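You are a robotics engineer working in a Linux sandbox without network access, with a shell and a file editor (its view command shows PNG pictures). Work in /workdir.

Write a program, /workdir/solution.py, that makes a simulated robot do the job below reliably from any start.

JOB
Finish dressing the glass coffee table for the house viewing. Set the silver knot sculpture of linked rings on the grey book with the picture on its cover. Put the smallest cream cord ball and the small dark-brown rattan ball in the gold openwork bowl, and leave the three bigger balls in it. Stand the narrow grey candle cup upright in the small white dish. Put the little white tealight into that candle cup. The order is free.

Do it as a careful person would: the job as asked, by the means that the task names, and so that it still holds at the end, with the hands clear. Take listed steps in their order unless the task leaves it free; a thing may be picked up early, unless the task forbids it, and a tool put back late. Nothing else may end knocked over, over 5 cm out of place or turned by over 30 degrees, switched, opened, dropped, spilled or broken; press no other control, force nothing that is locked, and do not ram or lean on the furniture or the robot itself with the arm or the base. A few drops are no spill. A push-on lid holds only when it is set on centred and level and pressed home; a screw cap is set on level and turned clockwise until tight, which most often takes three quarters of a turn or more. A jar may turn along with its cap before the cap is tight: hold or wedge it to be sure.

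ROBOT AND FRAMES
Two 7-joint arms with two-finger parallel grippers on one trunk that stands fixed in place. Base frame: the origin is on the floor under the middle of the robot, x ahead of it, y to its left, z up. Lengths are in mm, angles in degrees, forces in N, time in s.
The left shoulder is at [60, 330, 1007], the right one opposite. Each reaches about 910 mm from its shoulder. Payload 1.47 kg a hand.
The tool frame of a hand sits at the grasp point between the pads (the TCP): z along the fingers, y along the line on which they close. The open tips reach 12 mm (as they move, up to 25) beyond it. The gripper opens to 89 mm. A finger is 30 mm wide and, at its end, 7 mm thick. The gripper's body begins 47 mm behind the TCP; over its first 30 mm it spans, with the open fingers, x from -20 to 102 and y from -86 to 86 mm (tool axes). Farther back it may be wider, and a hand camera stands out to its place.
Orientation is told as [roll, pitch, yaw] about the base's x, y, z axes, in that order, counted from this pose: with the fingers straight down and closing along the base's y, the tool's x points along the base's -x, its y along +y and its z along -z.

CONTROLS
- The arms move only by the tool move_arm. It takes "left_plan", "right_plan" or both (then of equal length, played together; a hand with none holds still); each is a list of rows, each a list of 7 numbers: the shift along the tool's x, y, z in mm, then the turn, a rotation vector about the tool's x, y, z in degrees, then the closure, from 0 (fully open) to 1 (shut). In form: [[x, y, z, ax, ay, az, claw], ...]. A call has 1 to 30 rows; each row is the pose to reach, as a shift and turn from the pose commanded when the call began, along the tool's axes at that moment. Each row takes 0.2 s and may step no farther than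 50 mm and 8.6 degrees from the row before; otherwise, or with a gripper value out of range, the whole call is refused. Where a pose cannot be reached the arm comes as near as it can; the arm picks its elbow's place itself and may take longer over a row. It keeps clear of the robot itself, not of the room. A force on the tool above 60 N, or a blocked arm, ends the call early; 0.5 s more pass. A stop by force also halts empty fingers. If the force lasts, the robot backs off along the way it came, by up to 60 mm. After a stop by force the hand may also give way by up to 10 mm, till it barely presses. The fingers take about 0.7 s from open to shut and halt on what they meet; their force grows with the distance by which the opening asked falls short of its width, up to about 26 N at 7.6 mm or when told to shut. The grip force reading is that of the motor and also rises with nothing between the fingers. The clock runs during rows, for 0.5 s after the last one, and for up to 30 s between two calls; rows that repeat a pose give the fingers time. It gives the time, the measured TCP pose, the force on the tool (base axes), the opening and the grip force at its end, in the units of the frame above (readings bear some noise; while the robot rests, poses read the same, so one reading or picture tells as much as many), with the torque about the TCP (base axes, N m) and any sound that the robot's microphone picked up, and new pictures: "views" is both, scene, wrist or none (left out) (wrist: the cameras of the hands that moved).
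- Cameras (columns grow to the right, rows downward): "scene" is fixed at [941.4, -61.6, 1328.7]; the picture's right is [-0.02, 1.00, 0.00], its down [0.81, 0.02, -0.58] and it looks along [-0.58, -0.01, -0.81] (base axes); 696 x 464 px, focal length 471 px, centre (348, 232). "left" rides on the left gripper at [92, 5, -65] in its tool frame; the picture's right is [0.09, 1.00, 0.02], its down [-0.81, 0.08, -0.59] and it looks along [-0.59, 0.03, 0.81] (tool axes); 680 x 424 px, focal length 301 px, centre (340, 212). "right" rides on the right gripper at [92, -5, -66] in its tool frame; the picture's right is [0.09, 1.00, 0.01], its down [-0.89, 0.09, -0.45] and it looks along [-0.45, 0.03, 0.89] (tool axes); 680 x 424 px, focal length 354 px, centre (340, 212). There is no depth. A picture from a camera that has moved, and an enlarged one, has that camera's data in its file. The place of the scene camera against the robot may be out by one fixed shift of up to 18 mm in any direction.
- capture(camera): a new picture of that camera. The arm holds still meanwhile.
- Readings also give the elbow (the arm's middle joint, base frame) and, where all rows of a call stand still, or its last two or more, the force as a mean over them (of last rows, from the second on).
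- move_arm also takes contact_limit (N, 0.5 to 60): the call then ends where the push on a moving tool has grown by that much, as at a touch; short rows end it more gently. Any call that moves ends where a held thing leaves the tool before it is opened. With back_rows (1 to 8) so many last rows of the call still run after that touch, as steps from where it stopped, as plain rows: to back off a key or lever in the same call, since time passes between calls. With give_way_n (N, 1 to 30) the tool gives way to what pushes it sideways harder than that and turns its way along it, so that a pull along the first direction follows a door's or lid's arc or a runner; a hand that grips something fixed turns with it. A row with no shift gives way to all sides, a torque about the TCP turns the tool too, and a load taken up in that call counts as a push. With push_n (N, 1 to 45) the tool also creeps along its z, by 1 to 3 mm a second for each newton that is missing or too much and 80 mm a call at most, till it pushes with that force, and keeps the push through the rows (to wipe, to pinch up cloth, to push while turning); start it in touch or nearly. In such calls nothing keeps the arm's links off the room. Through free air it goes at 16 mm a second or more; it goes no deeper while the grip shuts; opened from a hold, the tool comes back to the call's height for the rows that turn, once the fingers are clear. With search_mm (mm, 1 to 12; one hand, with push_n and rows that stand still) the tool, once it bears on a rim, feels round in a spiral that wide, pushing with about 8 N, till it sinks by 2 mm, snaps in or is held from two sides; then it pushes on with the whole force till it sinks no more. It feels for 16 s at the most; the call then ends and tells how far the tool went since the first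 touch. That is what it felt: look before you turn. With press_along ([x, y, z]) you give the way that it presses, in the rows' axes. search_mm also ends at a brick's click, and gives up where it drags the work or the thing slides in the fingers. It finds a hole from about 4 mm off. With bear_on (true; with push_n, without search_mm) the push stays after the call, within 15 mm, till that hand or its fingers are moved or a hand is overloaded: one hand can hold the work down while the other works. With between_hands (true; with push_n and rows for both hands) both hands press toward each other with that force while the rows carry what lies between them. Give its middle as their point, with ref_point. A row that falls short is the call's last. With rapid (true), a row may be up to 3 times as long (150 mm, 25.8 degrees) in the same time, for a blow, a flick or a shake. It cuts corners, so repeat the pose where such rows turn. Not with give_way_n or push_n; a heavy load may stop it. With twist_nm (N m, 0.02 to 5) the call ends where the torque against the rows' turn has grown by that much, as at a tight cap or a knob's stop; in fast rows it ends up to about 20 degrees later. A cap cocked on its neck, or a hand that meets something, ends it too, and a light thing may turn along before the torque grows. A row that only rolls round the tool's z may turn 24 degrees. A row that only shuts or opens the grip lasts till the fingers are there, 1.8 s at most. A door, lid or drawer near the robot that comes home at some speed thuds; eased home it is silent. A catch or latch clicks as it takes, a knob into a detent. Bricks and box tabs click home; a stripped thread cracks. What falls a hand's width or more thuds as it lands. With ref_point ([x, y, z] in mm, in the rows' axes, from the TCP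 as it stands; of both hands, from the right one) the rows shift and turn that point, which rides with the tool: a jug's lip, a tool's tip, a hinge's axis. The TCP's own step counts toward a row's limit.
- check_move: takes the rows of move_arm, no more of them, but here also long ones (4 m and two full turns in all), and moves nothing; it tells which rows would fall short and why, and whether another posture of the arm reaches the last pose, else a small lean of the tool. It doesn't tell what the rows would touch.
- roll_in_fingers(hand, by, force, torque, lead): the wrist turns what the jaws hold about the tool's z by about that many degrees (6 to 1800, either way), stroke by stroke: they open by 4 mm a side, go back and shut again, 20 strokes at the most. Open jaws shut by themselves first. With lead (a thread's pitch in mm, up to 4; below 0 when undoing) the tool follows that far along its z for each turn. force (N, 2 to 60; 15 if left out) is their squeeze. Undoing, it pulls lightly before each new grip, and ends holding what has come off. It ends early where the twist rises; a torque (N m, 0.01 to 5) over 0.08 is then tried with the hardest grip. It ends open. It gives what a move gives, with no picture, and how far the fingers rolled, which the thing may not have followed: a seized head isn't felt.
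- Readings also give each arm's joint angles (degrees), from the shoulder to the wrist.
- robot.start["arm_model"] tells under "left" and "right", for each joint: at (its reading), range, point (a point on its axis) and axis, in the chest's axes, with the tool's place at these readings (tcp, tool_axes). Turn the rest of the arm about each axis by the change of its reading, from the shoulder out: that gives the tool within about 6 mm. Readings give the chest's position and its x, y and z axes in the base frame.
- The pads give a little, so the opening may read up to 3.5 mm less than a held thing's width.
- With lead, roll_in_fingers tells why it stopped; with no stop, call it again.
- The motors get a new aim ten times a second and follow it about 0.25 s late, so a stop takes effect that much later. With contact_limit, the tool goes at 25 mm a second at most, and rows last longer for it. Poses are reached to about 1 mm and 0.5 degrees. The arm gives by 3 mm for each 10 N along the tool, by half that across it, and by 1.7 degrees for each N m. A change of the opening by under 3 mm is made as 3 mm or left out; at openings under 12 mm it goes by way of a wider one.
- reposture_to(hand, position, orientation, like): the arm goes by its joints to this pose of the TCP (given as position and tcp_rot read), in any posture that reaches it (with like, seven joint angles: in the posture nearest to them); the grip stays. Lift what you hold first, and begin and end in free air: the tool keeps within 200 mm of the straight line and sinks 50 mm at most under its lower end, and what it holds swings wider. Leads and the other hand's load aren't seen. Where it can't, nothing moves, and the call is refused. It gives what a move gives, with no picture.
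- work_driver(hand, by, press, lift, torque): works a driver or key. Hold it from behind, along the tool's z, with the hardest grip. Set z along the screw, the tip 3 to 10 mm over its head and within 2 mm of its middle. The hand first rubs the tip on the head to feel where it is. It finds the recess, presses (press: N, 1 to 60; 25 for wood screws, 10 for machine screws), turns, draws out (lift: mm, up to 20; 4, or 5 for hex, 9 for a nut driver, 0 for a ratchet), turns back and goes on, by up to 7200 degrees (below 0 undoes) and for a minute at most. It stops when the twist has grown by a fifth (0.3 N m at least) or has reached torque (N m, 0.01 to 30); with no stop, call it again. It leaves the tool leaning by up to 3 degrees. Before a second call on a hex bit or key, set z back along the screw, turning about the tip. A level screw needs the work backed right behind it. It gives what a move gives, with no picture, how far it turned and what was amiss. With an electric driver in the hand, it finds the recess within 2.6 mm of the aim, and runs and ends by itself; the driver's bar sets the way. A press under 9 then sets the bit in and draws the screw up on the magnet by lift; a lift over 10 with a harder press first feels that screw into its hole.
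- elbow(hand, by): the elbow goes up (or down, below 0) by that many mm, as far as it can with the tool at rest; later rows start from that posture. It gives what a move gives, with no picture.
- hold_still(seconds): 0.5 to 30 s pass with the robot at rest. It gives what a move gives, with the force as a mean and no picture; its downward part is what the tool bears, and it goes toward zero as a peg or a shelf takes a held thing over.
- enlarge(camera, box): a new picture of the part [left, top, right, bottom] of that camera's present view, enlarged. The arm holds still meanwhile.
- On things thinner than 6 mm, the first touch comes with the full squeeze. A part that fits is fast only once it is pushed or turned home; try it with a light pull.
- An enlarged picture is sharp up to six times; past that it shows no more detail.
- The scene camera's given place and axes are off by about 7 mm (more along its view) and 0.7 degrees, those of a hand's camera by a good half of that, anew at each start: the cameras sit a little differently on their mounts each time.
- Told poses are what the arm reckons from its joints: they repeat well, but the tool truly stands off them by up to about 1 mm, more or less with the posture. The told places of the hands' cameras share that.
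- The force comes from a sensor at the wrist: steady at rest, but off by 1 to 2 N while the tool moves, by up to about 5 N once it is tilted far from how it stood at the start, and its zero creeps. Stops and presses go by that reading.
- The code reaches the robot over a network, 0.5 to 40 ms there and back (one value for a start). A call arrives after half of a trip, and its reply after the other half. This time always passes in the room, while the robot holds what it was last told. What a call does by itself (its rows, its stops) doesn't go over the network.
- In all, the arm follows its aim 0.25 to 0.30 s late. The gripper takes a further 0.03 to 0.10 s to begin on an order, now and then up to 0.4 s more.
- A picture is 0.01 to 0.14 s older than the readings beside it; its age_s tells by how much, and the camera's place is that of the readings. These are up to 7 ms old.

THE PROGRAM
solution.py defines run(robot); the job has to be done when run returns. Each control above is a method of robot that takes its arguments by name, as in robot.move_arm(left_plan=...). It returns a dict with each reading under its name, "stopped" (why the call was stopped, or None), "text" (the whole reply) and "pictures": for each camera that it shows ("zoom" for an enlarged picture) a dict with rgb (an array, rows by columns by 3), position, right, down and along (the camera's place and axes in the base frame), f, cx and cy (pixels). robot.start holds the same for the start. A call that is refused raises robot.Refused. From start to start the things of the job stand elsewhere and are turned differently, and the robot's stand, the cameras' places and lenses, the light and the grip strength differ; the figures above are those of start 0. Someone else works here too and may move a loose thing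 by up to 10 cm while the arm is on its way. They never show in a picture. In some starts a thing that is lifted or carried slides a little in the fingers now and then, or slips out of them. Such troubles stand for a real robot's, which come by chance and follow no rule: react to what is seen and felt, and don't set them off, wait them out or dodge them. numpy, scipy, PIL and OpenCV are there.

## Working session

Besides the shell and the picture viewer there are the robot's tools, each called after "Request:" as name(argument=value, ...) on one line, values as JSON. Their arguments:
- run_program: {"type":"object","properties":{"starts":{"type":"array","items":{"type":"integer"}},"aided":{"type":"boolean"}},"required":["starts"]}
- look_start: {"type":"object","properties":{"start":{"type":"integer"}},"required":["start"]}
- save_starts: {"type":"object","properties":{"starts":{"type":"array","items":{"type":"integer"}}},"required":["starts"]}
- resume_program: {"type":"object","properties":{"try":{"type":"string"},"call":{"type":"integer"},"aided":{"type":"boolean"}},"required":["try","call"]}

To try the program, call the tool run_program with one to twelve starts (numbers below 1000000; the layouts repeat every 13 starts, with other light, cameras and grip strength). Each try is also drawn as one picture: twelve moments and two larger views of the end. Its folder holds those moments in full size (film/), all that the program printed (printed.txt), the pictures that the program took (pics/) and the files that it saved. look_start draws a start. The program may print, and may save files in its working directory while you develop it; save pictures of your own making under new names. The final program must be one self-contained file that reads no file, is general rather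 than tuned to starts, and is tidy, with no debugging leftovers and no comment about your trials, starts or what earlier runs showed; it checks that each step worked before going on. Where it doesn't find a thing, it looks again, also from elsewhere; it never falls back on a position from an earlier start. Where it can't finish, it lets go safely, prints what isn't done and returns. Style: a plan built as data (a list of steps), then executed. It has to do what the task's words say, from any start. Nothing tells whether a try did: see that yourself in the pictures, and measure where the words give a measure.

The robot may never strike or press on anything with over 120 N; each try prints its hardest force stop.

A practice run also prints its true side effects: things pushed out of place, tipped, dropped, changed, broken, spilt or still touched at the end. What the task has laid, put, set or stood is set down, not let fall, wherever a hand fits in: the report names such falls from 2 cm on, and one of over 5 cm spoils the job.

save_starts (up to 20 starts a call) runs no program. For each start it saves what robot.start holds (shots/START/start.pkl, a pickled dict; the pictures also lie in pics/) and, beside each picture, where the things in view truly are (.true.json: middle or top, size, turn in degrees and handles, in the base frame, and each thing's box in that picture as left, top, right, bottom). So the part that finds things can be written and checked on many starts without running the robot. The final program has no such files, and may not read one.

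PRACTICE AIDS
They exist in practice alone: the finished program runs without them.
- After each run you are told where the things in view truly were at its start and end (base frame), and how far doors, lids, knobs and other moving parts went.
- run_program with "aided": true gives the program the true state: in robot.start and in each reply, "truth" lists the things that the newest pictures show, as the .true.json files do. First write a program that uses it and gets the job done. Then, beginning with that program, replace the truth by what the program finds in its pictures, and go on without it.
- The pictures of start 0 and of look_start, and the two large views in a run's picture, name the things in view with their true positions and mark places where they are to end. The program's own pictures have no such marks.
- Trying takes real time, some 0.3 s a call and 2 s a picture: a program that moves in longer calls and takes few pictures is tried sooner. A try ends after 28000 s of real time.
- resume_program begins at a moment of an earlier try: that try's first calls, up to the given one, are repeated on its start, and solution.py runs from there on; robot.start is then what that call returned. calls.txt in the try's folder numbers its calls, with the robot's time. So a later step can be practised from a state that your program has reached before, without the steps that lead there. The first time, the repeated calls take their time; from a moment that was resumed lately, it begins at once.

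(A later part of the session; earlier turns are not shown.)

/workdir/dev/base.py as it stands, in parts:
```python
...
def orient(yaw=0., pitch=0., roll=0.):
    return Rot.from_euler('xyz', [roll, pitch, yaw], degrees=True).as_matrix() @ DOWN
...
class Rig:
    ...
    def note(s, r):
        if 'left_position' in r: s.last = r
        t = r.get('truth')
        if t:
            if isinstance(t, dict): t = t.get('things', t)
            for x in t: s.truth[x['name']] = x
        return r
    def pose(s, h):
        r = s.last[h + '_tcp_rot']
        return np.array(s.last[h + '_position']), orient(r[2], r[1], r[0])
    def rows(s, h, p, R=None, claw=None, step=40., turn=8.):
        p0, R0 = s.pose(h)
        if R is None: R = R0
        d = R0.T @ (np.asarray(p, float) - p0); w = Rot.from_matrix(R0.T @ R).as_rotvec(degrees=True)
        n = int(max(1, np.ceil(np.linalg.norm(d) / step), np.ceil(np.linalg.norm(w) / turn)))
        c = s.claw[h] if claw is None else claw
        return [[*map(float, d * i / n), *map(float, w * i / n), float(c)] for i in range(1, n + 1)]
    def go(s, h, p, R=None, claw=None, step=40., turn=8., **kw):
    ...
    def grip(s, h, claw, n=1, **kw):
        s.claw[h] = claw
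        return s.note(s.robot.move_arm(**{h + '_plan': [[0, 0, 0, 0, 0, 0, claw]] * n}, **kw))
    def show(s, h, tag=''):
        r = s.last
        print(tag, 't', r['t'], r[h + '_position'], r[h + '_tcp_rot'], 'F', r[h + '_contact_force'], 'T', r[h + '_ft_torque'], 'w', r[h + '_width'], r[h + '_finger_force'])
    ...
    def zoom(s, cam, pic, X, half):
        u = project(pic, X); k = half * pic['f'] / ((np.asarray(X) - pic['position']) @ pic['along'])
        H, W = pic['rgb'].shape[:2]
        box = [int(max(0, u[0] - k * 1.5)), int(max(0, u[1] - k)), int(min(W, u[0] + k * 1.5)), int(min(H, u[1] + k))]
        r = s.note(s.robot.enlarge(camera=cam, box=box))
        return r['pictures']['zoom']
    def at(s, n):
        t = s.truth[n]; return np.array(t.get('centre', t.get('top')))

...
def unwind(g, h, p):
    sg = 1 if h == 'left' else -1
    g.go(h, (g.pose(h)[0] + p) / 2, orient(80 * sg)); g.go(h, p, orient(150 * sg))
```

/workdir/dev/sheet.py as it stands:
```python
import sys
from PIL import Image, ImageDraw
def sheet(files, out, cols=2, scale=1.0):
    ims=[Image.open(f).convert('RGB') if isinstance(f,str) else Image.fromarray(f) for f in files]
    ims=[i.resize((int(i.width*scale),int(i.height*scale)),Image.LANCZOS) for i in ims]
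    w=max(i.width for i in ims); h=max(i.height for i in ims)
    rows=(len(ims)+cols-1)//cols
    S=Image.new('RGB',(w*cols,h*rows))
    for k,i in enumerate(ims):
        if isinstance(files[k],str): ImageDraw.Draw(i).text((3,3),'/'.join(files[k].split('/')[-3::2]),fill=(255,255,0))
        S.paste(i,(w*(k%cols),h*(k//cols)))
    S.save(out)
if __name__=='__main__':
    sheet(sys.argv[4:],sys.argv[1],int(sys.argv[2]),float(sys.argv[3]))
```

Request:
run_program(starts=[7], aided=true)

```text
start 7: the program ran to its end; ended at 52 s after 36 calls; force stops 0; side effects: none; picture: runs/004_start7/film.png
truly, at the start (base frame, mm): knot sculpture middle [465.0, -263.0, 423.0], turned -7.0 degrees; grey design book middle [475.0, -64.0, 428.0], turned -93.0 degrees; small cotton cord ball middle [676.0, 67.0, 409.0], turned -96.0 degrees; small rattan ball middle [307.0, 159.0, 408.0], turned -97.0 degrees; narrow candle cup middle [634.0, -280.0, 420.0], turned -97.0 degrees; trinket dish top [274.0, -44.0, 386.0], turned 6.0 degrees; tealight middle [639.0, -58.0, 387.0], turned -72.0 degrees; votive top [634.0, -280.0, 383.0], turned -97.0 degrees; medium cotton cord ball middle [533.0, 296.0, 451.0], turned 127.0 degrees; grey design book cover middle [476.0, -64.0, 438.0], turned to -0.0 degrees (shut 0.0, open 175.0); openwork bowl middle [498.0, 327.0, 445.0], turned 132.0 degrees; medium twine ball middle [455.0, 311.0, 449.0], turned 129.0 degrees; medium cotton cord ball middle [505.0, 373.0, 450.0], turned 134.0 degrees; black photo book cover middle [480.0, -40.0, 416.0], turned to -0.0 degrees (shut 0.0, open 175.0); black photo book middle [481.0, -40.0, 398.0], turned 93.0 degrees; trinket dish middle [274.0, -44.0, 390.0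], turned 6.0 degrees
truly, at the end (base frame, mm): knot sculpture middle [465.0, -263.0, 423.0], turned -7.0 degrees; grey design book middle [475.0, -64.0, 428.0], turned -93.0 degrees; small cotton cord ball middle [676.0, 67.0, 409.0], turned -96.0 degrees; small rattan ball middle [307.0, 159.0, 408.0], turned -97.0 degrees; narrow candle cup middle [635.0, -279.0, 420.0], turned -96.0 degrees; trinket dish top [274.0, -44.0, 386.0], turned 6.0 degrees; tealight middle [639.0, -58.0, 387.0], turned -72.0 degrees; votive top [635.0, -279.0, 383.0], turned -96.0 degrees; grey design book cover middle [476.0, -64.0, 438.0], turned to -0.0 degrees (shut 0.0, open 175.0); black photo book cover middle [480.0, -40.0, 416.0], turned to -0.0 degrees (shut 0.0, open 175.0); black photo book middle [481.0, -40.0, 398.0], turned 93.0 degrees; medium cotton cord ball middle [533.0, 296.0, 451.0], turned 127.0 degrees; openwork bowl middle [498.0, 327.0, 445.0], turned 132.0 degrees; medium twine ball middle [455.0, 311.0, 449.0], turned 129.0 degrees; medium cotton cord ball middle [505.0, 373.0, 450.0], turned 134.0 degrees
truly, parts that move: grey design book cover turns from 0 (shut) to 175 (open) degrees: -0 at the start, -0 to -0 on the way, -0 at the end; black photo book cover turns from 0 (shut) to 175 (open) degrees: -0 at the start, -0 to -0 on the way, -0 at the end
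36.1 0.0
 t 11.1 [560.2, -199.9, 640.2] [0.0, 0.2, 179.7] F [0.0, 0.3, 0.1] T [-0.03, 0.01, 0.0] w 36.1 0.0
 t 14.1 [560.3, -200.7, 639.9] [-0.1, -0.1, 90.1] F [0.2, -0.1, 0.1] T [0.01, 0.03, 0.01] w 36.1 0.0
 t 17.1 [559.8, -200.3, 639.6] [-0.2, -0.1, -179.9] F [-0.2, 0.0, -0.5] T [-0.01, -0.01, 0.0] w 36.1 0.1
32 880 879.6 [-0.7 -0.2 -0.1] [0.1, 32.0, 155.1] [-24.9, 104.4, -2.8, 56.1, -8.3, -12.7, 10.1]
32 895 895.3 [-0.3 -0.8 -0.4] [0.1, 32.0, 155.0] [-26.1, 109.5, -0.6, 44.5, -9.1, -6.0, 8.6]
32 900 900.3 [ 0.2  0.6 -0.5] [0.1, 32.0, 155.0] [-26.2, 112.0, 0.2, 39.1, -9.1, -3.1, 7.9]
32 904 903.9 [-0.4 -0.9  0.2] [-0.5, 31.8, 154.7] [-27.1, 114.6, 2.6, 33.7, -9.6, 0.0, 5.9]
32 908 906.5 [0.3 0.9 2.1] [0.0, 32.0, 155.0] [-25.1, 117.7, 0.3, 27.3, -1.3, 2.9, 0.9]
  !! row 1 (row 1: joint 2 at its end (1 is at the shoulder); short by 11.0 mm and 0.0 degrees)
32 915 906.5 [-8.5  4.8  1.6] [0.1, 32.0, 155.0] [-25.1, 117.7, 0.1, 27.4, -1.3, 2.8, 1.1]
25 895 895.2 [-2.2  0.8 -3. ] [0.0, 25.1, 155.3] [-25.6, 108.0, 0.7, 42.9, -1.8, 4.1, 0.5]
25 900 899.5 [ 1.5 -0.6  2.7] [0.0, 25.1, 154.9] [-25.2, 110.3, 0.3, 36.8, -1.4, 7.8, 1.1]
25 905 904.1 [-0.3  0.6  0.7] [0.0, 25.2, 154.9] [-25.2, 115.8, 0.5, 26.5, -1.4, 12.5, 0.9]
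  !! row 1 (row 1: joint 2 at its end (1 is at the shoulder); short by 7.0 mm and 0.0 degrees)
25 910 904.1 [-6.3  3.4  0.7] [0.0, 25.2, 154.9] [-25.2, 115.7, 0.5, 26.6, -1.4, 12.5, 0.9]
15 870 869.9 [ 0.4 -0.2  0.7] [0.3, 14.8, 155.3] [-25.2, 99.1, 0.1, 54.3, -1.7, 11.8, 1.2]
15 880 880.7 [-0.  -1.2 -0.6] [-0.3, 14.9, 155.0] [-25.8, 103.3, 1.1, 45.5, -1.7, 16.3, 0.3]
15 890 889.7 [0.4 0.4 0.7] [-0.3, 14.9, 155.0] [-25.5, 109.3, 1.2, 33.0, -1.5, 22.8, 0.1]
  !! row 1 (row 1: the arm is stretched; short by 10.0 mm and 0.0 degrees)
15 900 892.0 [-9.2  5.   0.2] [0.2, 15.0, 155.2] [-25.1, 112.7, 0.7, 26.6, -1.5, 25.6, 0.6]
0 820 820.0 [-0.1  0.6 -0.4] [0.1, 0.3, 154.7] [-25.3, 90.5, 0.4, 67.6, -1.5, 21.6, 1.3]
0 830 830.2 [-0.4 -0.7 -0.4] [-0.2, -0.5, 154.7] [-25.7, 93.3, 0.8, 60.5, -1.4, 26.7, 0.7]
0 840 840.3 [1.  0.5 0.3] [0.1, 0.1, 155.3] [-25.3, 96.1, 0.6, 54.3, -1.5, 29.5, 0.7]
0 850 850.3 [ 0.5 -0.2  0.2] [0.1, 0.2, 155.2] [-25.4, 100.2, 0.7, 45.6, -1.4, 34.0, 0.4]
stopped stopped in row 25 (right hand): the force on the tool changed by as much as was asked; the commanded pose now lies on the row's line, as far along as the tool got
rim 460.0 t 50.1 [634.6, -279.9, 432.1] [0.0, -0.4, -170.0] F [0.4, -0.2, 0.1] T [0.02, 0.05, 0.0] w 0.0 22.5
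```

```bash
cd /workdir; P=runs/004_start7/pics; ls $P | grep png | tr '\n' ' '; python3 dev/sheet.py dev/a.png 2 1 $(ls $P/*zoom.png | sed -n '1p;2p;3p;5p')
```

```text
000_left.png 000_right.png 000_scene.png 006_zoom.png 009_zoom.png 011_zoom.png 014_zoom.png 041_right.png 043_zoom.png 
```

View /workdir/dev/a.png

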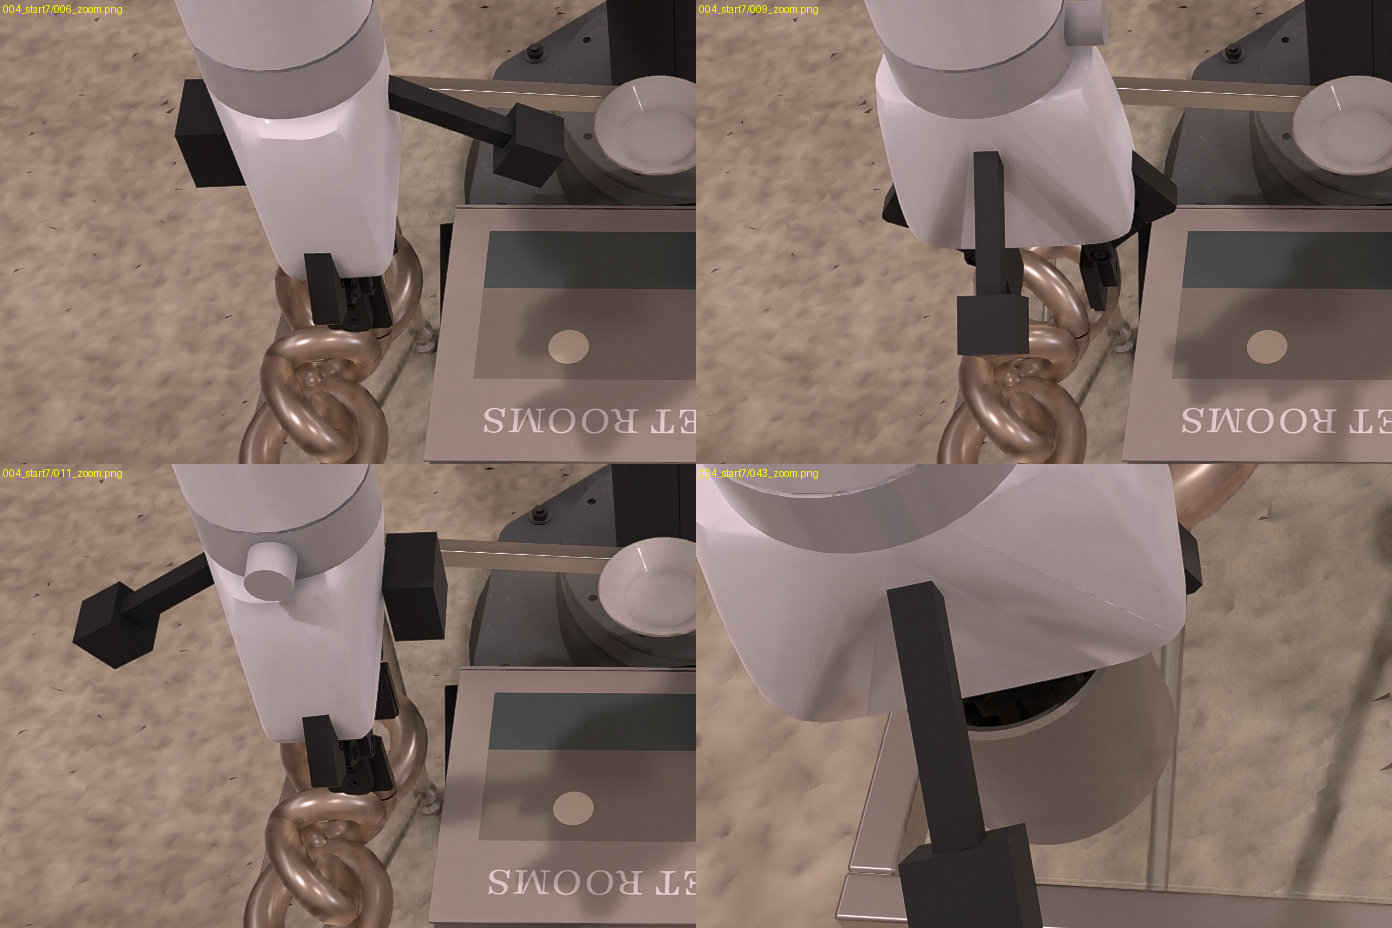

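```bash
cd /workdir; cat > dev/e2.py <<'EOF'
def run(robot):
    g = Rig(robot)
    h = 'left'
    cup = g.at('narrow candle cup'); knot = g.at('knot sculpture'); tea = g.at('tealight')
    table = g.truth['tealight']['foot_top_z'][0]; rim = g.truth['narrow candle cup']['foot_top_z'][1]
    sc = robot.start['pictures']['scene']
    def st(tag):
        g.note(robot.capture(camera='scene'))
        print(tag, [(g.truth[n]['centre'], g.truth[n]['tilt']) for n in ('tealight', 'narrow candle cup')]); g.show(h)
    unwind(g, h, np.array([450, 150, 640.]))
    g.go(h, tea + [0, 0, 200], orient(170), claw=.3)
    g.go(h, [tea[0], tea[1], table + 60])
    g.go(h, [tea[0], tea[1], table + 24 + 9], step=10)
    g.grip(h, 1., views='wrist'); st('gripped')
    g.zoom('scene', sc, tea, 40)
    g.go(h, [tea[0], tea[1], rim + 70], orient(170))
    g.go(h, [cup[0], cup[1], rim + 50], orient(170))
    g.go(h, [cup[0], cup[1], rim + 40], orient(170), views='wrist')
    st('above')
    g.go(h, [cup[0], cup[1], rim - 18], step=2, contact_limit=3, views='wrist')
    st(f'rim {rim}')
    g.zoom('scene', sc, cup + [0, 0, 30], 60)
    g.grip(h, 1 - (g.last[h + '_width'] + 4) / 89, 3, views='wrist')
    st('opened')
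    g.go(h, [cup[0], cup[1], rim + 40], step=4, views='wrist')
    st('out')
    g.go(h, [cup[0] - 30, cup[1], rim + 100], views='wrist')
    st('end')
    g.zoom('scene', sc, cup + [0, 0, 30], 60)
EOF
cat dev/base.py dev/e2.py > solution.py
```

```text
(no output)
```

Request:
run_program(starts=[2], aided=true)

```text
start 2: the program ran to its end; ended at 21 s after 22 calls; force stops 0; side effects: none; picture: runs/005_start2/film.png
truly, at the start (base frame, mm): knot sculpture middle [525.0, 264.0, 435.0], turned 174.0 degrees; grey design book middle [538.0, 71.0, 440.0], turned 85.0 degrees; small cotton cord ball middle [313.0, -74.0, 422.0], turned 84.0 degrees; openwork bowl top [487.0, -288.0, 421.0], turned -149.0 degrees; small rattan ball middle [690.0, -166.0, 422.0], turned 84.0 degrees; narrow candle cup middle [330.0, 251.0, 434.0], turned 75.0 degrees; trinket dish top [742.0, 178.0, 400.0], turned -77.0 degrees; tealight middle [347.0, 78.0, 400.0], turned -11.0 degrees; votive top [330.0, 251.0, 396.0], turned 75.0 degrees; medium cotton cord ball middle [525.0, -259.0, 466.0], turned -154.0 degrees; medium cotton cord ball middle [442.0, -273.0, 465.0], turned -147.0 degrees; openwork bowl middle [487.0, -288.0, 460.0], turned -149.0 degrees; medium twine ball middle [495.0, -335.0, 464.0], turned -152.0 degrees; grey design book cover middle [537.0, 72.0, 450.0], turned to -0.0 degrees (shut 0.0, open 175.0); black photo book cover middle [514.0, 51.0, 428.0], turned to -0.0 degrees (shut 0.0, open 175.0); black photo book middle [512.0, 51.0, 411.0], turned -95.0 degrees
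truly, at the end (base frame, mm): knot sculpture middle [525.0, 264.0, 435.0], turned 174.0 degrees; grey design book middle [538.0, 71.0, 440.0], turned 85.0 degrees; small cotton cord ball middle [313.0, -74.0, 422.0], turned 84.0 degrees; openwork bowl top [487.0, -288.0, 421.0], turned -149.0 degrees; small rattan ball middle [690.0, -166.0, 422.0], turned 84.0 degrees; narrow candle cup middle [330.0, 250.0, 434.0], turned 75.0 degrees; trinket dish top [742.0, 178.0, 400.0], turned -77.0 degrees; votive top [330.0, 250.0, 396.0], turned 75.0 degrees; medium cotton cord ball middle [525.0, -259.0, 466.0], turned -154.0 degrees; grey design book cover middle [537.0, 72.0, 450.0], turned to -0.0 degrees (shut 0.0, open 175.0); black photo book cover middle [514.0, 51.0, 428.0], turned to -0.0 degrees (shut 0.0, open 175.0); black photo book middle [512.0, 51.0, 411.0], turned -95.0 degrees; medium cotton cord ball middle [442.0, -273.0, 465.0], turned -147.0 degrees; openwork bowl middle [487.0, -288.0, 460.0], turned -149.0 degrees; medium twine ball middle [495.0, -335.0, 464.0], turned -152.0 degrees; glass coffee table middle [511.0, -116.0, 199.0], turned 84.0 degrees
truly, parts that move: grey design book cover turns from 0 (shut) to 175 (open) degrees: -0 at the start, -0 to -0 on the way, -0 at the end; black photo book cover turns from 0 (shut) to 175 (open) degrees: -0 at the start, -0 to -0 on the way, -0 at the end
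gripped [([346.0, 78.0, 400.0], 0), ([330.0, 251.0, 434.0], 0)]
 t 11.0 [347.2, 77.5, 425.7] [0.0, -0.1, 169.8] F [-0.1, 0.0, -0.4] T [0.0, -0.01, 0.0] w 33.6 27.9
above [([329.0, 252.0, 490.0], 1), ([330.0, 251.0, 434.0], 0)]
 t 14.8 [330.3, 251.3, 515.4] [-0.4, 0.3, 170.3] F [0.0, -0.1, -0.9] T [0.02, -0.02, 0.01] w 33.6 28.0
stopped stopped in row 10 (left hand): the force on the tool changed by as much as was asked; the commanded pose now lies on the row's line, as far along as the tool got
rim 475.0 [([330.0, 251.0, 474.0], 1), ([330.0, 251.0, 434.0], 0)]
 t 17.3 [330.4, 250.8, 499.9] [-0.4, 0.3, 170.2] F [-0.1, -0.3, 0.5] T [0.06, 0.0, 0.0] w 33.6 27.6
opened [([328.0, 237.0, 413.0], 90), ([330.0, 250.0, 434.0], 0)]
 t 18.8 [330.4, 250.8, 499.9] [-0.4, 0.2, 170.2] F [-0.1, -0.5, 0.3] T [0.08, 0.0, 0.0] w 37.2 0.1
out [([328.0, 237.0, 413.0], 90), ([330.0, 250.0, 434.0], 0)]
 t 20.2 [329.9, 251.2, 514.9] [-0.4, 0.3, 170.2] F [0.3, 0.3, -0.3] T [-0.03, 0.04, 0.0] w 37.2 0.1
end [([328.0, 237.0, 413.0], 90), ([330.0, 250.0, 434.0], 0)]
 t 21.4 [299.8, 250.9, 575.6] [-0.4, 0.3, 170.2] F [0.5, 0.0, -0.4] T [0.0, 0.08, 0.0] w 37.2 0.0
```

```bash
cd /workdir; P=runs/005_start2/pics; ls $P | grep png | tr '\n' ' '; python3 dev/sheet.py dev/a.png 3 0.7 $(ls $P/*zoom.png) $(ls $P/*left.png | sed -n '3p;4p') runs/003_start3/pics/030_zoom.png
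```

```text
000_left.png 000_right.png 000_scene.png 007_left.png 009_scene.png 010_zoom.png 013_left.png 014_scene.png 015_left.png 016_scene.png 017_zoom.png 018_left.png 019_scene.png 020_left.png 021_scene.png 022_left.png 023_scene.png 024_zoom.png 
```

View /workdir/dev/a.png

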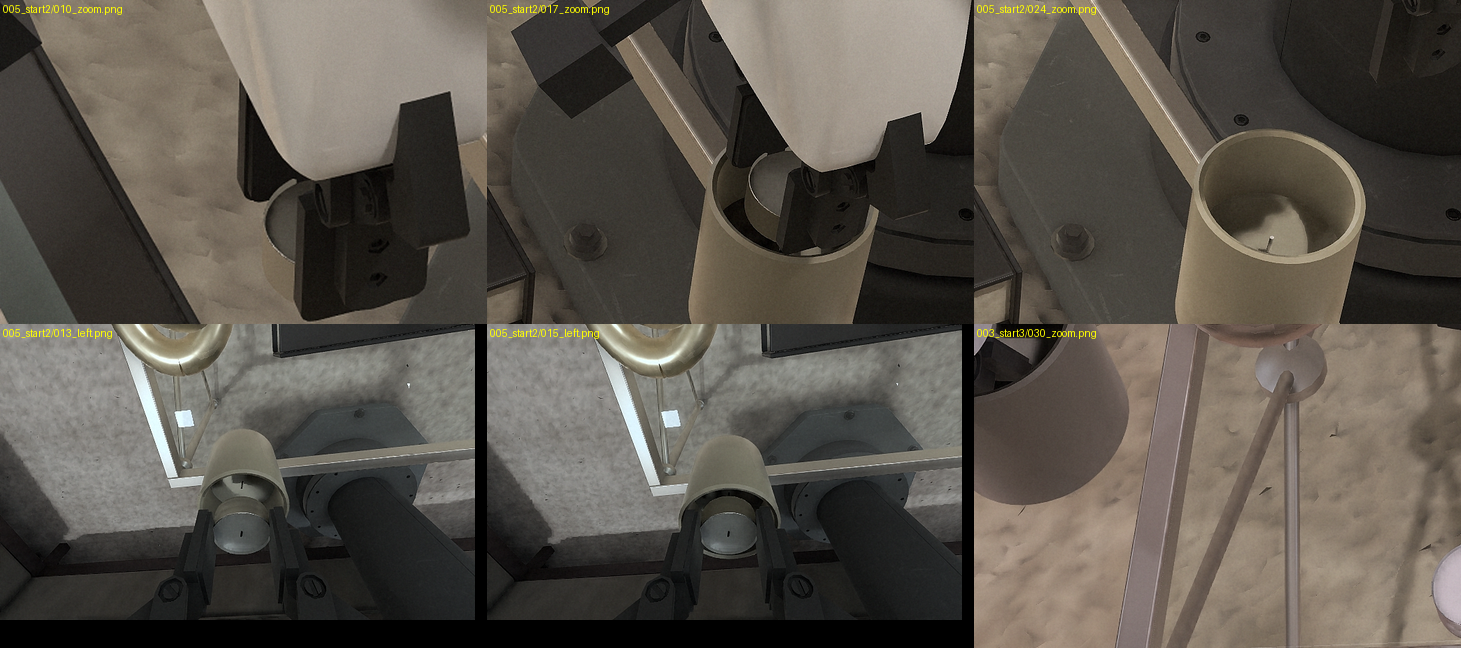

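```bash
cd /workdir; cat > dev/e4.py <<'EOF'
def run(robot):
    g = Rig(robot)
    h = 'left'
    N = 'narrow candle cup'
    cup = g.at(N); tea = g.at('tealight')
    table = g.truth['tealight']['foot_top_z'][0]; rim = g.truth[N]['foot_top_z'][1]
    def tr():
        g.note(robot.capture(camera='scene')); return g.at(N)
    unwind(g, h, np.array([450, 150, 640.]))
    g.go(h, [cup[0], cup[1], rim + 60], orient(180), claw=1 - 20 / 89)
    for depth in (4, 10, 18, 28):
        c = tr()
        g.go(h, [c[0], c[1], rim + 25 - depth], step=10)
        out = []
        for d in ([0, -1], [0, 1], [1, 0], [-1, 0]):
            g.go(h, [cup[0] + d[0] * 16, cup[1] + d[1] * 16, rim + 25 - depth], step=4)
            c = tr(); out.append(np.round(g.pose(h)[0] - c, 1)[:2].tolist())
            g.go(h, [cup[0], cup[1], rim + 25 - depth], step=4)
        print('depth', depth, g.last[h + '_width'], out)
    for w in (28, 31, 34):
      for yaw in (180, 165):
        c = tr()
        g.go(h, [c[0], c[1], rim + 32], orient(yaw))
        g.grip(h, 1 - w / 89)
        g.go(h, [c[0], c[1], rim + 30], orient(yaw))
        r = g.note(robot.move_arm(left_plan=g.rows(h, [c[0], c[1], rim - 20], step=2), contact_limit=4))
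        print('w', g.last[h + '_width'], yaw, 'tcp-rim', np.round(g.pose(h)[0] - [c[0], c[1], rim], 1), g.last[h + '_contact_force'], tr() - c)
    g.go(h, [c[0], c[1], rim + 60])
EOF
cat dev/base.py dev/e4.py > solution.py
```

```text
(no output)
```

Request:
run_program(starts=[2], aided=true)

```text
start 2: the program ran to its end; ended at 89 s after 96 calls; force stops 0; side effects: none; picture: runs/006_start2/film.png
truly, at the start (base frame, mm): knot sculpture middle [525.0, 264.0, 435.0], turned 174.0 degrees; grey design book middle [538.0, 71.0, 440.0], turned 85.0 degrees; small cotton cord ball middle [313.0, -74.0, 422.0], turned 84.0 degrees; openwork bowl top [487.0, -288.0, 421.0], turned -149.0 degrees; small rattan ball middle [690.0, -166.0, 422.0], turned 84.0 degrees; narrow candle cup middle [330.0, 251.0, 434.0], turned 75.0 degrees; trinket dish top [742.0, 178.0, 400.0], turned -77.0 degrees; tealight middle [347.0, 78.0, 400.0], turned -11.0 degrees; votive top [330.0, 251.0, 396.0], turned 75.0 degrees; medium cotton cord ball middle [525.0, -259.0, 466.0], turned -154.0 degrees; medium cotton cord ball middle [442.0, -273.0, 465.0], turned -147.0 degrees; openwork bowl middle [487.0, -288.0, 460.0], turned -149.0 degrees; medium twine ball middle [495.0, -335.0, 464.0], turned -152.0 degrees; grey design book cover middle [537.0, 72.0, 450.0], turned to -0.0 degrees (shut 0.0, open 175.0); black photo book cover middle [514.0, 51.0, 428.0], turned to -0.0 degrees (shut 0.0, open 175.0); black photo book middle [512.0, 51.0, 411.0], turned -95.0 degrees
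truly, at the end (base frame, mm): knot sculpture middle [525.0, 264.0, 435.0], turned 174.0 degrees; grey design book middle [538.0, 71.0, 440.0], turned 85.0 degrees; small cotton cord ball middle [313.0, -74.0, 422.0], turned 84.0 degrees; openwork bowl top [487.0, -288.0, 421.0], turned -149.0 degrees; small rattan ball middle [690.0, -166.0, 422.0], turned 84.0 degrees; narrow candle cup middle [324.0, 250.0, 434.0], turned 88.0 degrees; trinket dish top [742.0, 178.0, 400.0], turned -77.0 degrees; tealight middle [347.0, 78.0, 400.0], turned -11.0 degrees; votive top [324.0, 250.0, 396.0], turned 88.0 degrees; grey design book cover middle [537.0, 72.0, 450.0], turned to -0.0 degrees (shut 0.0, open 175.0); black photo book cover middle [514.0, 51.0, 428.0], turned to -0.0 degrees (shut 0.0, open 175.0); black photo book middle [512.0, 51.0, 411.0], turned -95.0 degrees; medium cotton cord ball middle [525.0, -259.0, 466.0], turned -154.0 degrees; medium cotton cord ball middle [442.0, -273.0, 465.0], turned -147.0 degrees; openwork bowl middle [487.0, -288.0, 460.0], turned -149.0 degrees; medium twine ball middle [495.0, -335.0, 464.0], turned -152.0 degrees
truly, parts that move: grey design book cover turns from 0 (shut) to 175 (open) degrees: -0 at the start, -0 to -0 on the way, -0 at the end; black photo book cover turns from 0 (shut) to 175 (open) degrees: -0 at the start, -0 to -0 on the way, -0 at the end
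depth 4 20.1 [[0.3, -4.4], [0.1, 4.1], [4.8, 0.0], [-12.5, 0.1]]
depth 10 19.5 [[1.2, -2.3], [0.4, 2.2], [4.3, -0.3], [-12.2, 0.5]]
depth 18 20.1 [[0.4, -1.8], [-0.4, 1.4], [3.2, 0.4], [-3.1, 0.3]]
depth 28 20.1 [[2.0, -0.7], [-0.4, 1.0], [4.2, 0.2], [-3.5, -0.6]]
w 27.9 180 tcp-rim [ 0.9 -0.8 17.3] [0.2, -0.3, -0.5] [ 1. -1.  0.]
w 27.9 165 tcp-rim [ 0.8 -0.8 25. ] [-0.4, 0.0, 0.7] [-2.  1.  0.]
w 30.9 180 tcp-rim [ 0.2 -0.2 24.6] [-0.1, 0.1, 0.6] [0. 0. 0.]
w 30.9 165 tcp-rim [ 0.3 -0.3 24.5] [0.2, 0.1, 0.4] [0. 0. 0.]
w 33.9 180 tcp-rim [ 1.   0.  24.8] [0.0, 0.1, 0.4] [ 0. -1.  0.]
w 33.9 165 tcp-rim [ 0.  -0.4 24.8] [-0.1, -0.1, 0.3] [0. 0. 0.]
```

```bash
cd /workdir; cat > dev/e5.py <<'EOF'
def run(robot):
    g = Rig(robot)
    h = 'left'
    N = 'tealight'
    home = g.at(N)
    table = g.truth[N]['foot_top_z'][0]
    def tr():
        g.note(robot.capture(camera='left')); return g.at(N), g.truth[N]['tilt']
    unwind(g, h, np.array([450, 150, 640.]))
    g.go(h, home + [0, 0, 100], orient(180), claw=.3)
    for rep in range(3):
      for tip, soft, opening in ((9, 0, 4), (9, 0, 40), (4, 0, 40), (12, 0, 40), (9, 1, 40), (4, 0, 4)):
        c, t = tr()
        if 20 < t < 160: print('on side'); return
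        g.go(h, [c[0], c[1], table + 60], claw=.3)
        g.go(h, [c[0], c[1], table + 24.5 + tip], orient(180), step=10)
        g.grip(h, 1 - 32.5 / 89 if soft else 1., 2)
        w = g.last[h + '_width']; f = g.last[h + '_finger_force']
        g.go(h, [home[0], home[1], table + 24.5 + tip + 70], step=20)
        c0, t0 = tr()
        g.grip(h, 1 - (w + opening) / 89, 2)
        c1, t1 = tr()
        print(tip, soft, opening, 'w', w, f, 'held', np.round(c0 - g.pose(h)[0], 1), t0, 'moved', c1 - c0, t1)
EOF
cat dev/base.py dev/e5.py > solution.py
```

```text
(no output)
```

Request:
run_program(starts=[2], aided=true)

```text
start 2: the program ran to its end; ended at 124 s after 147 calls; force stops 0; side effects: none; picture: runs/007_start2/film.png
truly, at the start (base frame, mm): knot sculpture middle [525.0, 264.0, 435.0], turned 174.0 degrees; grey design book middle [538.0, 71.0, 440.0], turned 85.0 degrees; small cotton cord ball middle [313.0, -74.0, 422.0], turned 84.0 degrees; openwork bowl top [487.0, -288.0, 421.0], turned -149.0 degrees; small rattan ball middle [690.0, -166.0, 422.0], turned 84.0 degrees; narrow candle cup middle [330.0, 251.0, 434.0], turned 75.0 degrees; trinket dish top [742.0, 178.0, 400.0], turned -77.0 degrees; tealight middle [347.0, 78.0, 400.0], turned -11.0 degrees; votive top [330.0, 251.0, 396.0], turned 75.0 degrees; medium cotton cord ball middle [525.0, -259.0, 466.0], turned -154.0 degrees; medium cotton cord ball middle [442.0, -273.0, 465.0], turned -147.0 degrees; openwork bowl middle [487.0, -288.0, 460.0], turned -149.0 degrees; medium twine ball middle [495.0, -335.0, 464.0], turned -152.0 degrees; grey design book cover middle [537.0, 72.0, 450.0], turned to -0.0 degrees (shut 0.0, open 175.0); black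 photo book cover middle [514.0, 51.0, 428.0], turned to -0.0 degrees (shut 0.0, open 175.0); black photo book middle [512.0, 51.0, 411.0], turned -95.0 degrees
truly, at the end (base frame, mm): knot sculpture middle [525.0, 264.0, 435.0], turned 174.0 degrees; grey design book middle [538.0, 71.0, 440.0], turned 85.0 degrees; small cotton cord ball middle [313.0, -74.0, 422.0], turned 84.0 degrees; openwork bowl top [487.0, -288.0, 421.0], turned -149.0 degrees; small rattan ball middle [690.0, -166.0, 422.0], turned 84.0 degrees; narrow candle cup middle [330.0, 251.0, 434.0], turned 75.0 degrees; trinket dish top [742.0, 178.0, 400.0], turned -77.0 degrees; tealight middle [347.0, 87.0, 400.0], turned -9.0 degrees; votive top [330.0, 251.0, 396.0], turned 75.0 degrees; black photo book cover middle [514.0, 51.0, 428.0], turned to -0.0 degrees (shut 0.0, open 175.0); black photo book middle [512.0, 51.0, 411.0], turned -95.0 degrees; grey design book cover middle [537.0, 72.0, 450.0], turned to -0.0 degrees (shut 0.0, open 175.0); glass coffee table middle [511.0, -116.0, 199.0], turned 84.0 degrees; medium cotton cord ball middle [525.0, -259.0, 466.0], turned -154.0 degrees; medium cotton cord ball middle [442.0, -273.0, 465.0], turned -147.0 degrees; openwork bowl middle [487.0, -288.0, 460.0], turned -149.0 degrees
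truly, parts that move: grey design book cover turns from 0 (shut) to 175 (open) degrees: -0 at the start, -0 to -0 on the way, -0 at the end; black photo book cover turns from 0 (shut) to 175 (open) degrees: -0 at the start, -0 to -0 on the way, -0 at the end
9 0 4 w 33.6 27.7 held [ -0.2   0.9 -25.5] 0 moved [  0.   1. -70.] 0
9 0 40 w 33.6 27.8 held [ -0.2  -0.6 -25.9] 0 moved [  1.   0. -69.] 0
4 0 40 w 33.3 27.8 held [  0.4   0.2 -20.1] 0 moved [  0.  -5. -71.] 0
12 0 40 w 33.3 27.9 held [  0.6   0.4 -28.3] 0 moved [  0.  -1. -70.] 0
9 1 40 w 33.6 3.1 held [ -0.2  -0.2 -25.8] 0 moved [  1.   1. -69.] 0
4 0 4 w 33.3 28.1 held [  0.   -0.2 -21.3] 0 moved [  0.   0. -69.] 0
9 0 4 w 33.3 27.5 held [  0.1   0.2 -25.4] 0 moved [  0.  -2. -70.] 0
9 0 40 w 33.3 27.6 held [  0.6   0.5 -25.8] 0 moved [  1.  -1. -70.] 0
4 0 40 w 33.3 27.6 held [ -0.7  -0.1 -20.7] 0 moved [  1.  -1. -70.] 0
12 0 40 w 33.3 27.8 held [ -0.7   0.3 -29.2] 0 moved [  0.   1. -69.] 0
9 1 40 w 33.6 2.0 held [  0.4   0.5 -25.3] 0 moved [  0.  -1. -70.] 0
4 0 4 w 33.3 27.7 held [  0.8   0.  -21.1] 0 moved [  0.   0. -69.] 0
9 0 4 w 33.3 27.8 held [ -0.5   0.5 -25. ] 0 moved [  1.   0. -70.] 0
9 0 40 w 33.3 28.3 held [ -0.9  -0.3 -25.9] 0 moved [  0.  -1. -69.] 0
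4 0 40 w 33.3 28.1 held [  1.    0.  -20.3] 0 moved [  0.   0. -70.] 0
12 0 40 w 33.3 28.0 held [ -0.4  -0.2 -28.6] 0 moved [  0.   1. -70.] 0
9 1 40 w 33.6 2.0 held [  0.    0.7 -25.3] 0 moved [  0.  -1. -70.] 0
4 0 4 w 33.3 28.0 held [  1.1   0.2 -20.6] 0 moved [ -1.   9. -70.] 0
```

```bash
cd /workdir; cat > dev/e2.py <<'EOF'
def run(robot):
    g = Rig(robot)
    h = 'left'
    cup = g.at('narrow candle cup'); knot = g.at('knot sculpture'); tea = g.at('tealight')
    table = g.truth['tealight']['foot_top_z'][0]; rim = g.truth['narrow candle cup']['foot_top_z'][1]
    def st(tag):
        g.note(robot.capture(camera='left'))
        print(tag, g.at('tealight') - g.at('narrow candle cup'), g.truth['tealight']['tilt'])
    unwind(g, h, np.array([450, 150, 640.]))
    g.go(h, tea + [0, 0, 200], orient(180), claw=.3, views='wrist'); tea = g.at('tealight')
    g.go(h, [tea[0], tea[1], table + 60])
    g.go(h, [tea[0], tea[1], table + 24.5 + 10], step=10)
    g.grip(h, 1.)
    g.go(h, [tea[0], tea[1], rim + 70])
    g.go(h, [cup[0], cup[1], rim + 50], orient(180))
    g.go(h, [cup[0], cup[1], rim + 27], step=5)
    st(f'above')
    g.grip(h, .3, 2)
    st('opened')
    g.go(h, [cup[0], cup[1], rim + 60])
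EOF
cat dev/base.py dev/e2.py > solution.py
```

```text
(no output)
```

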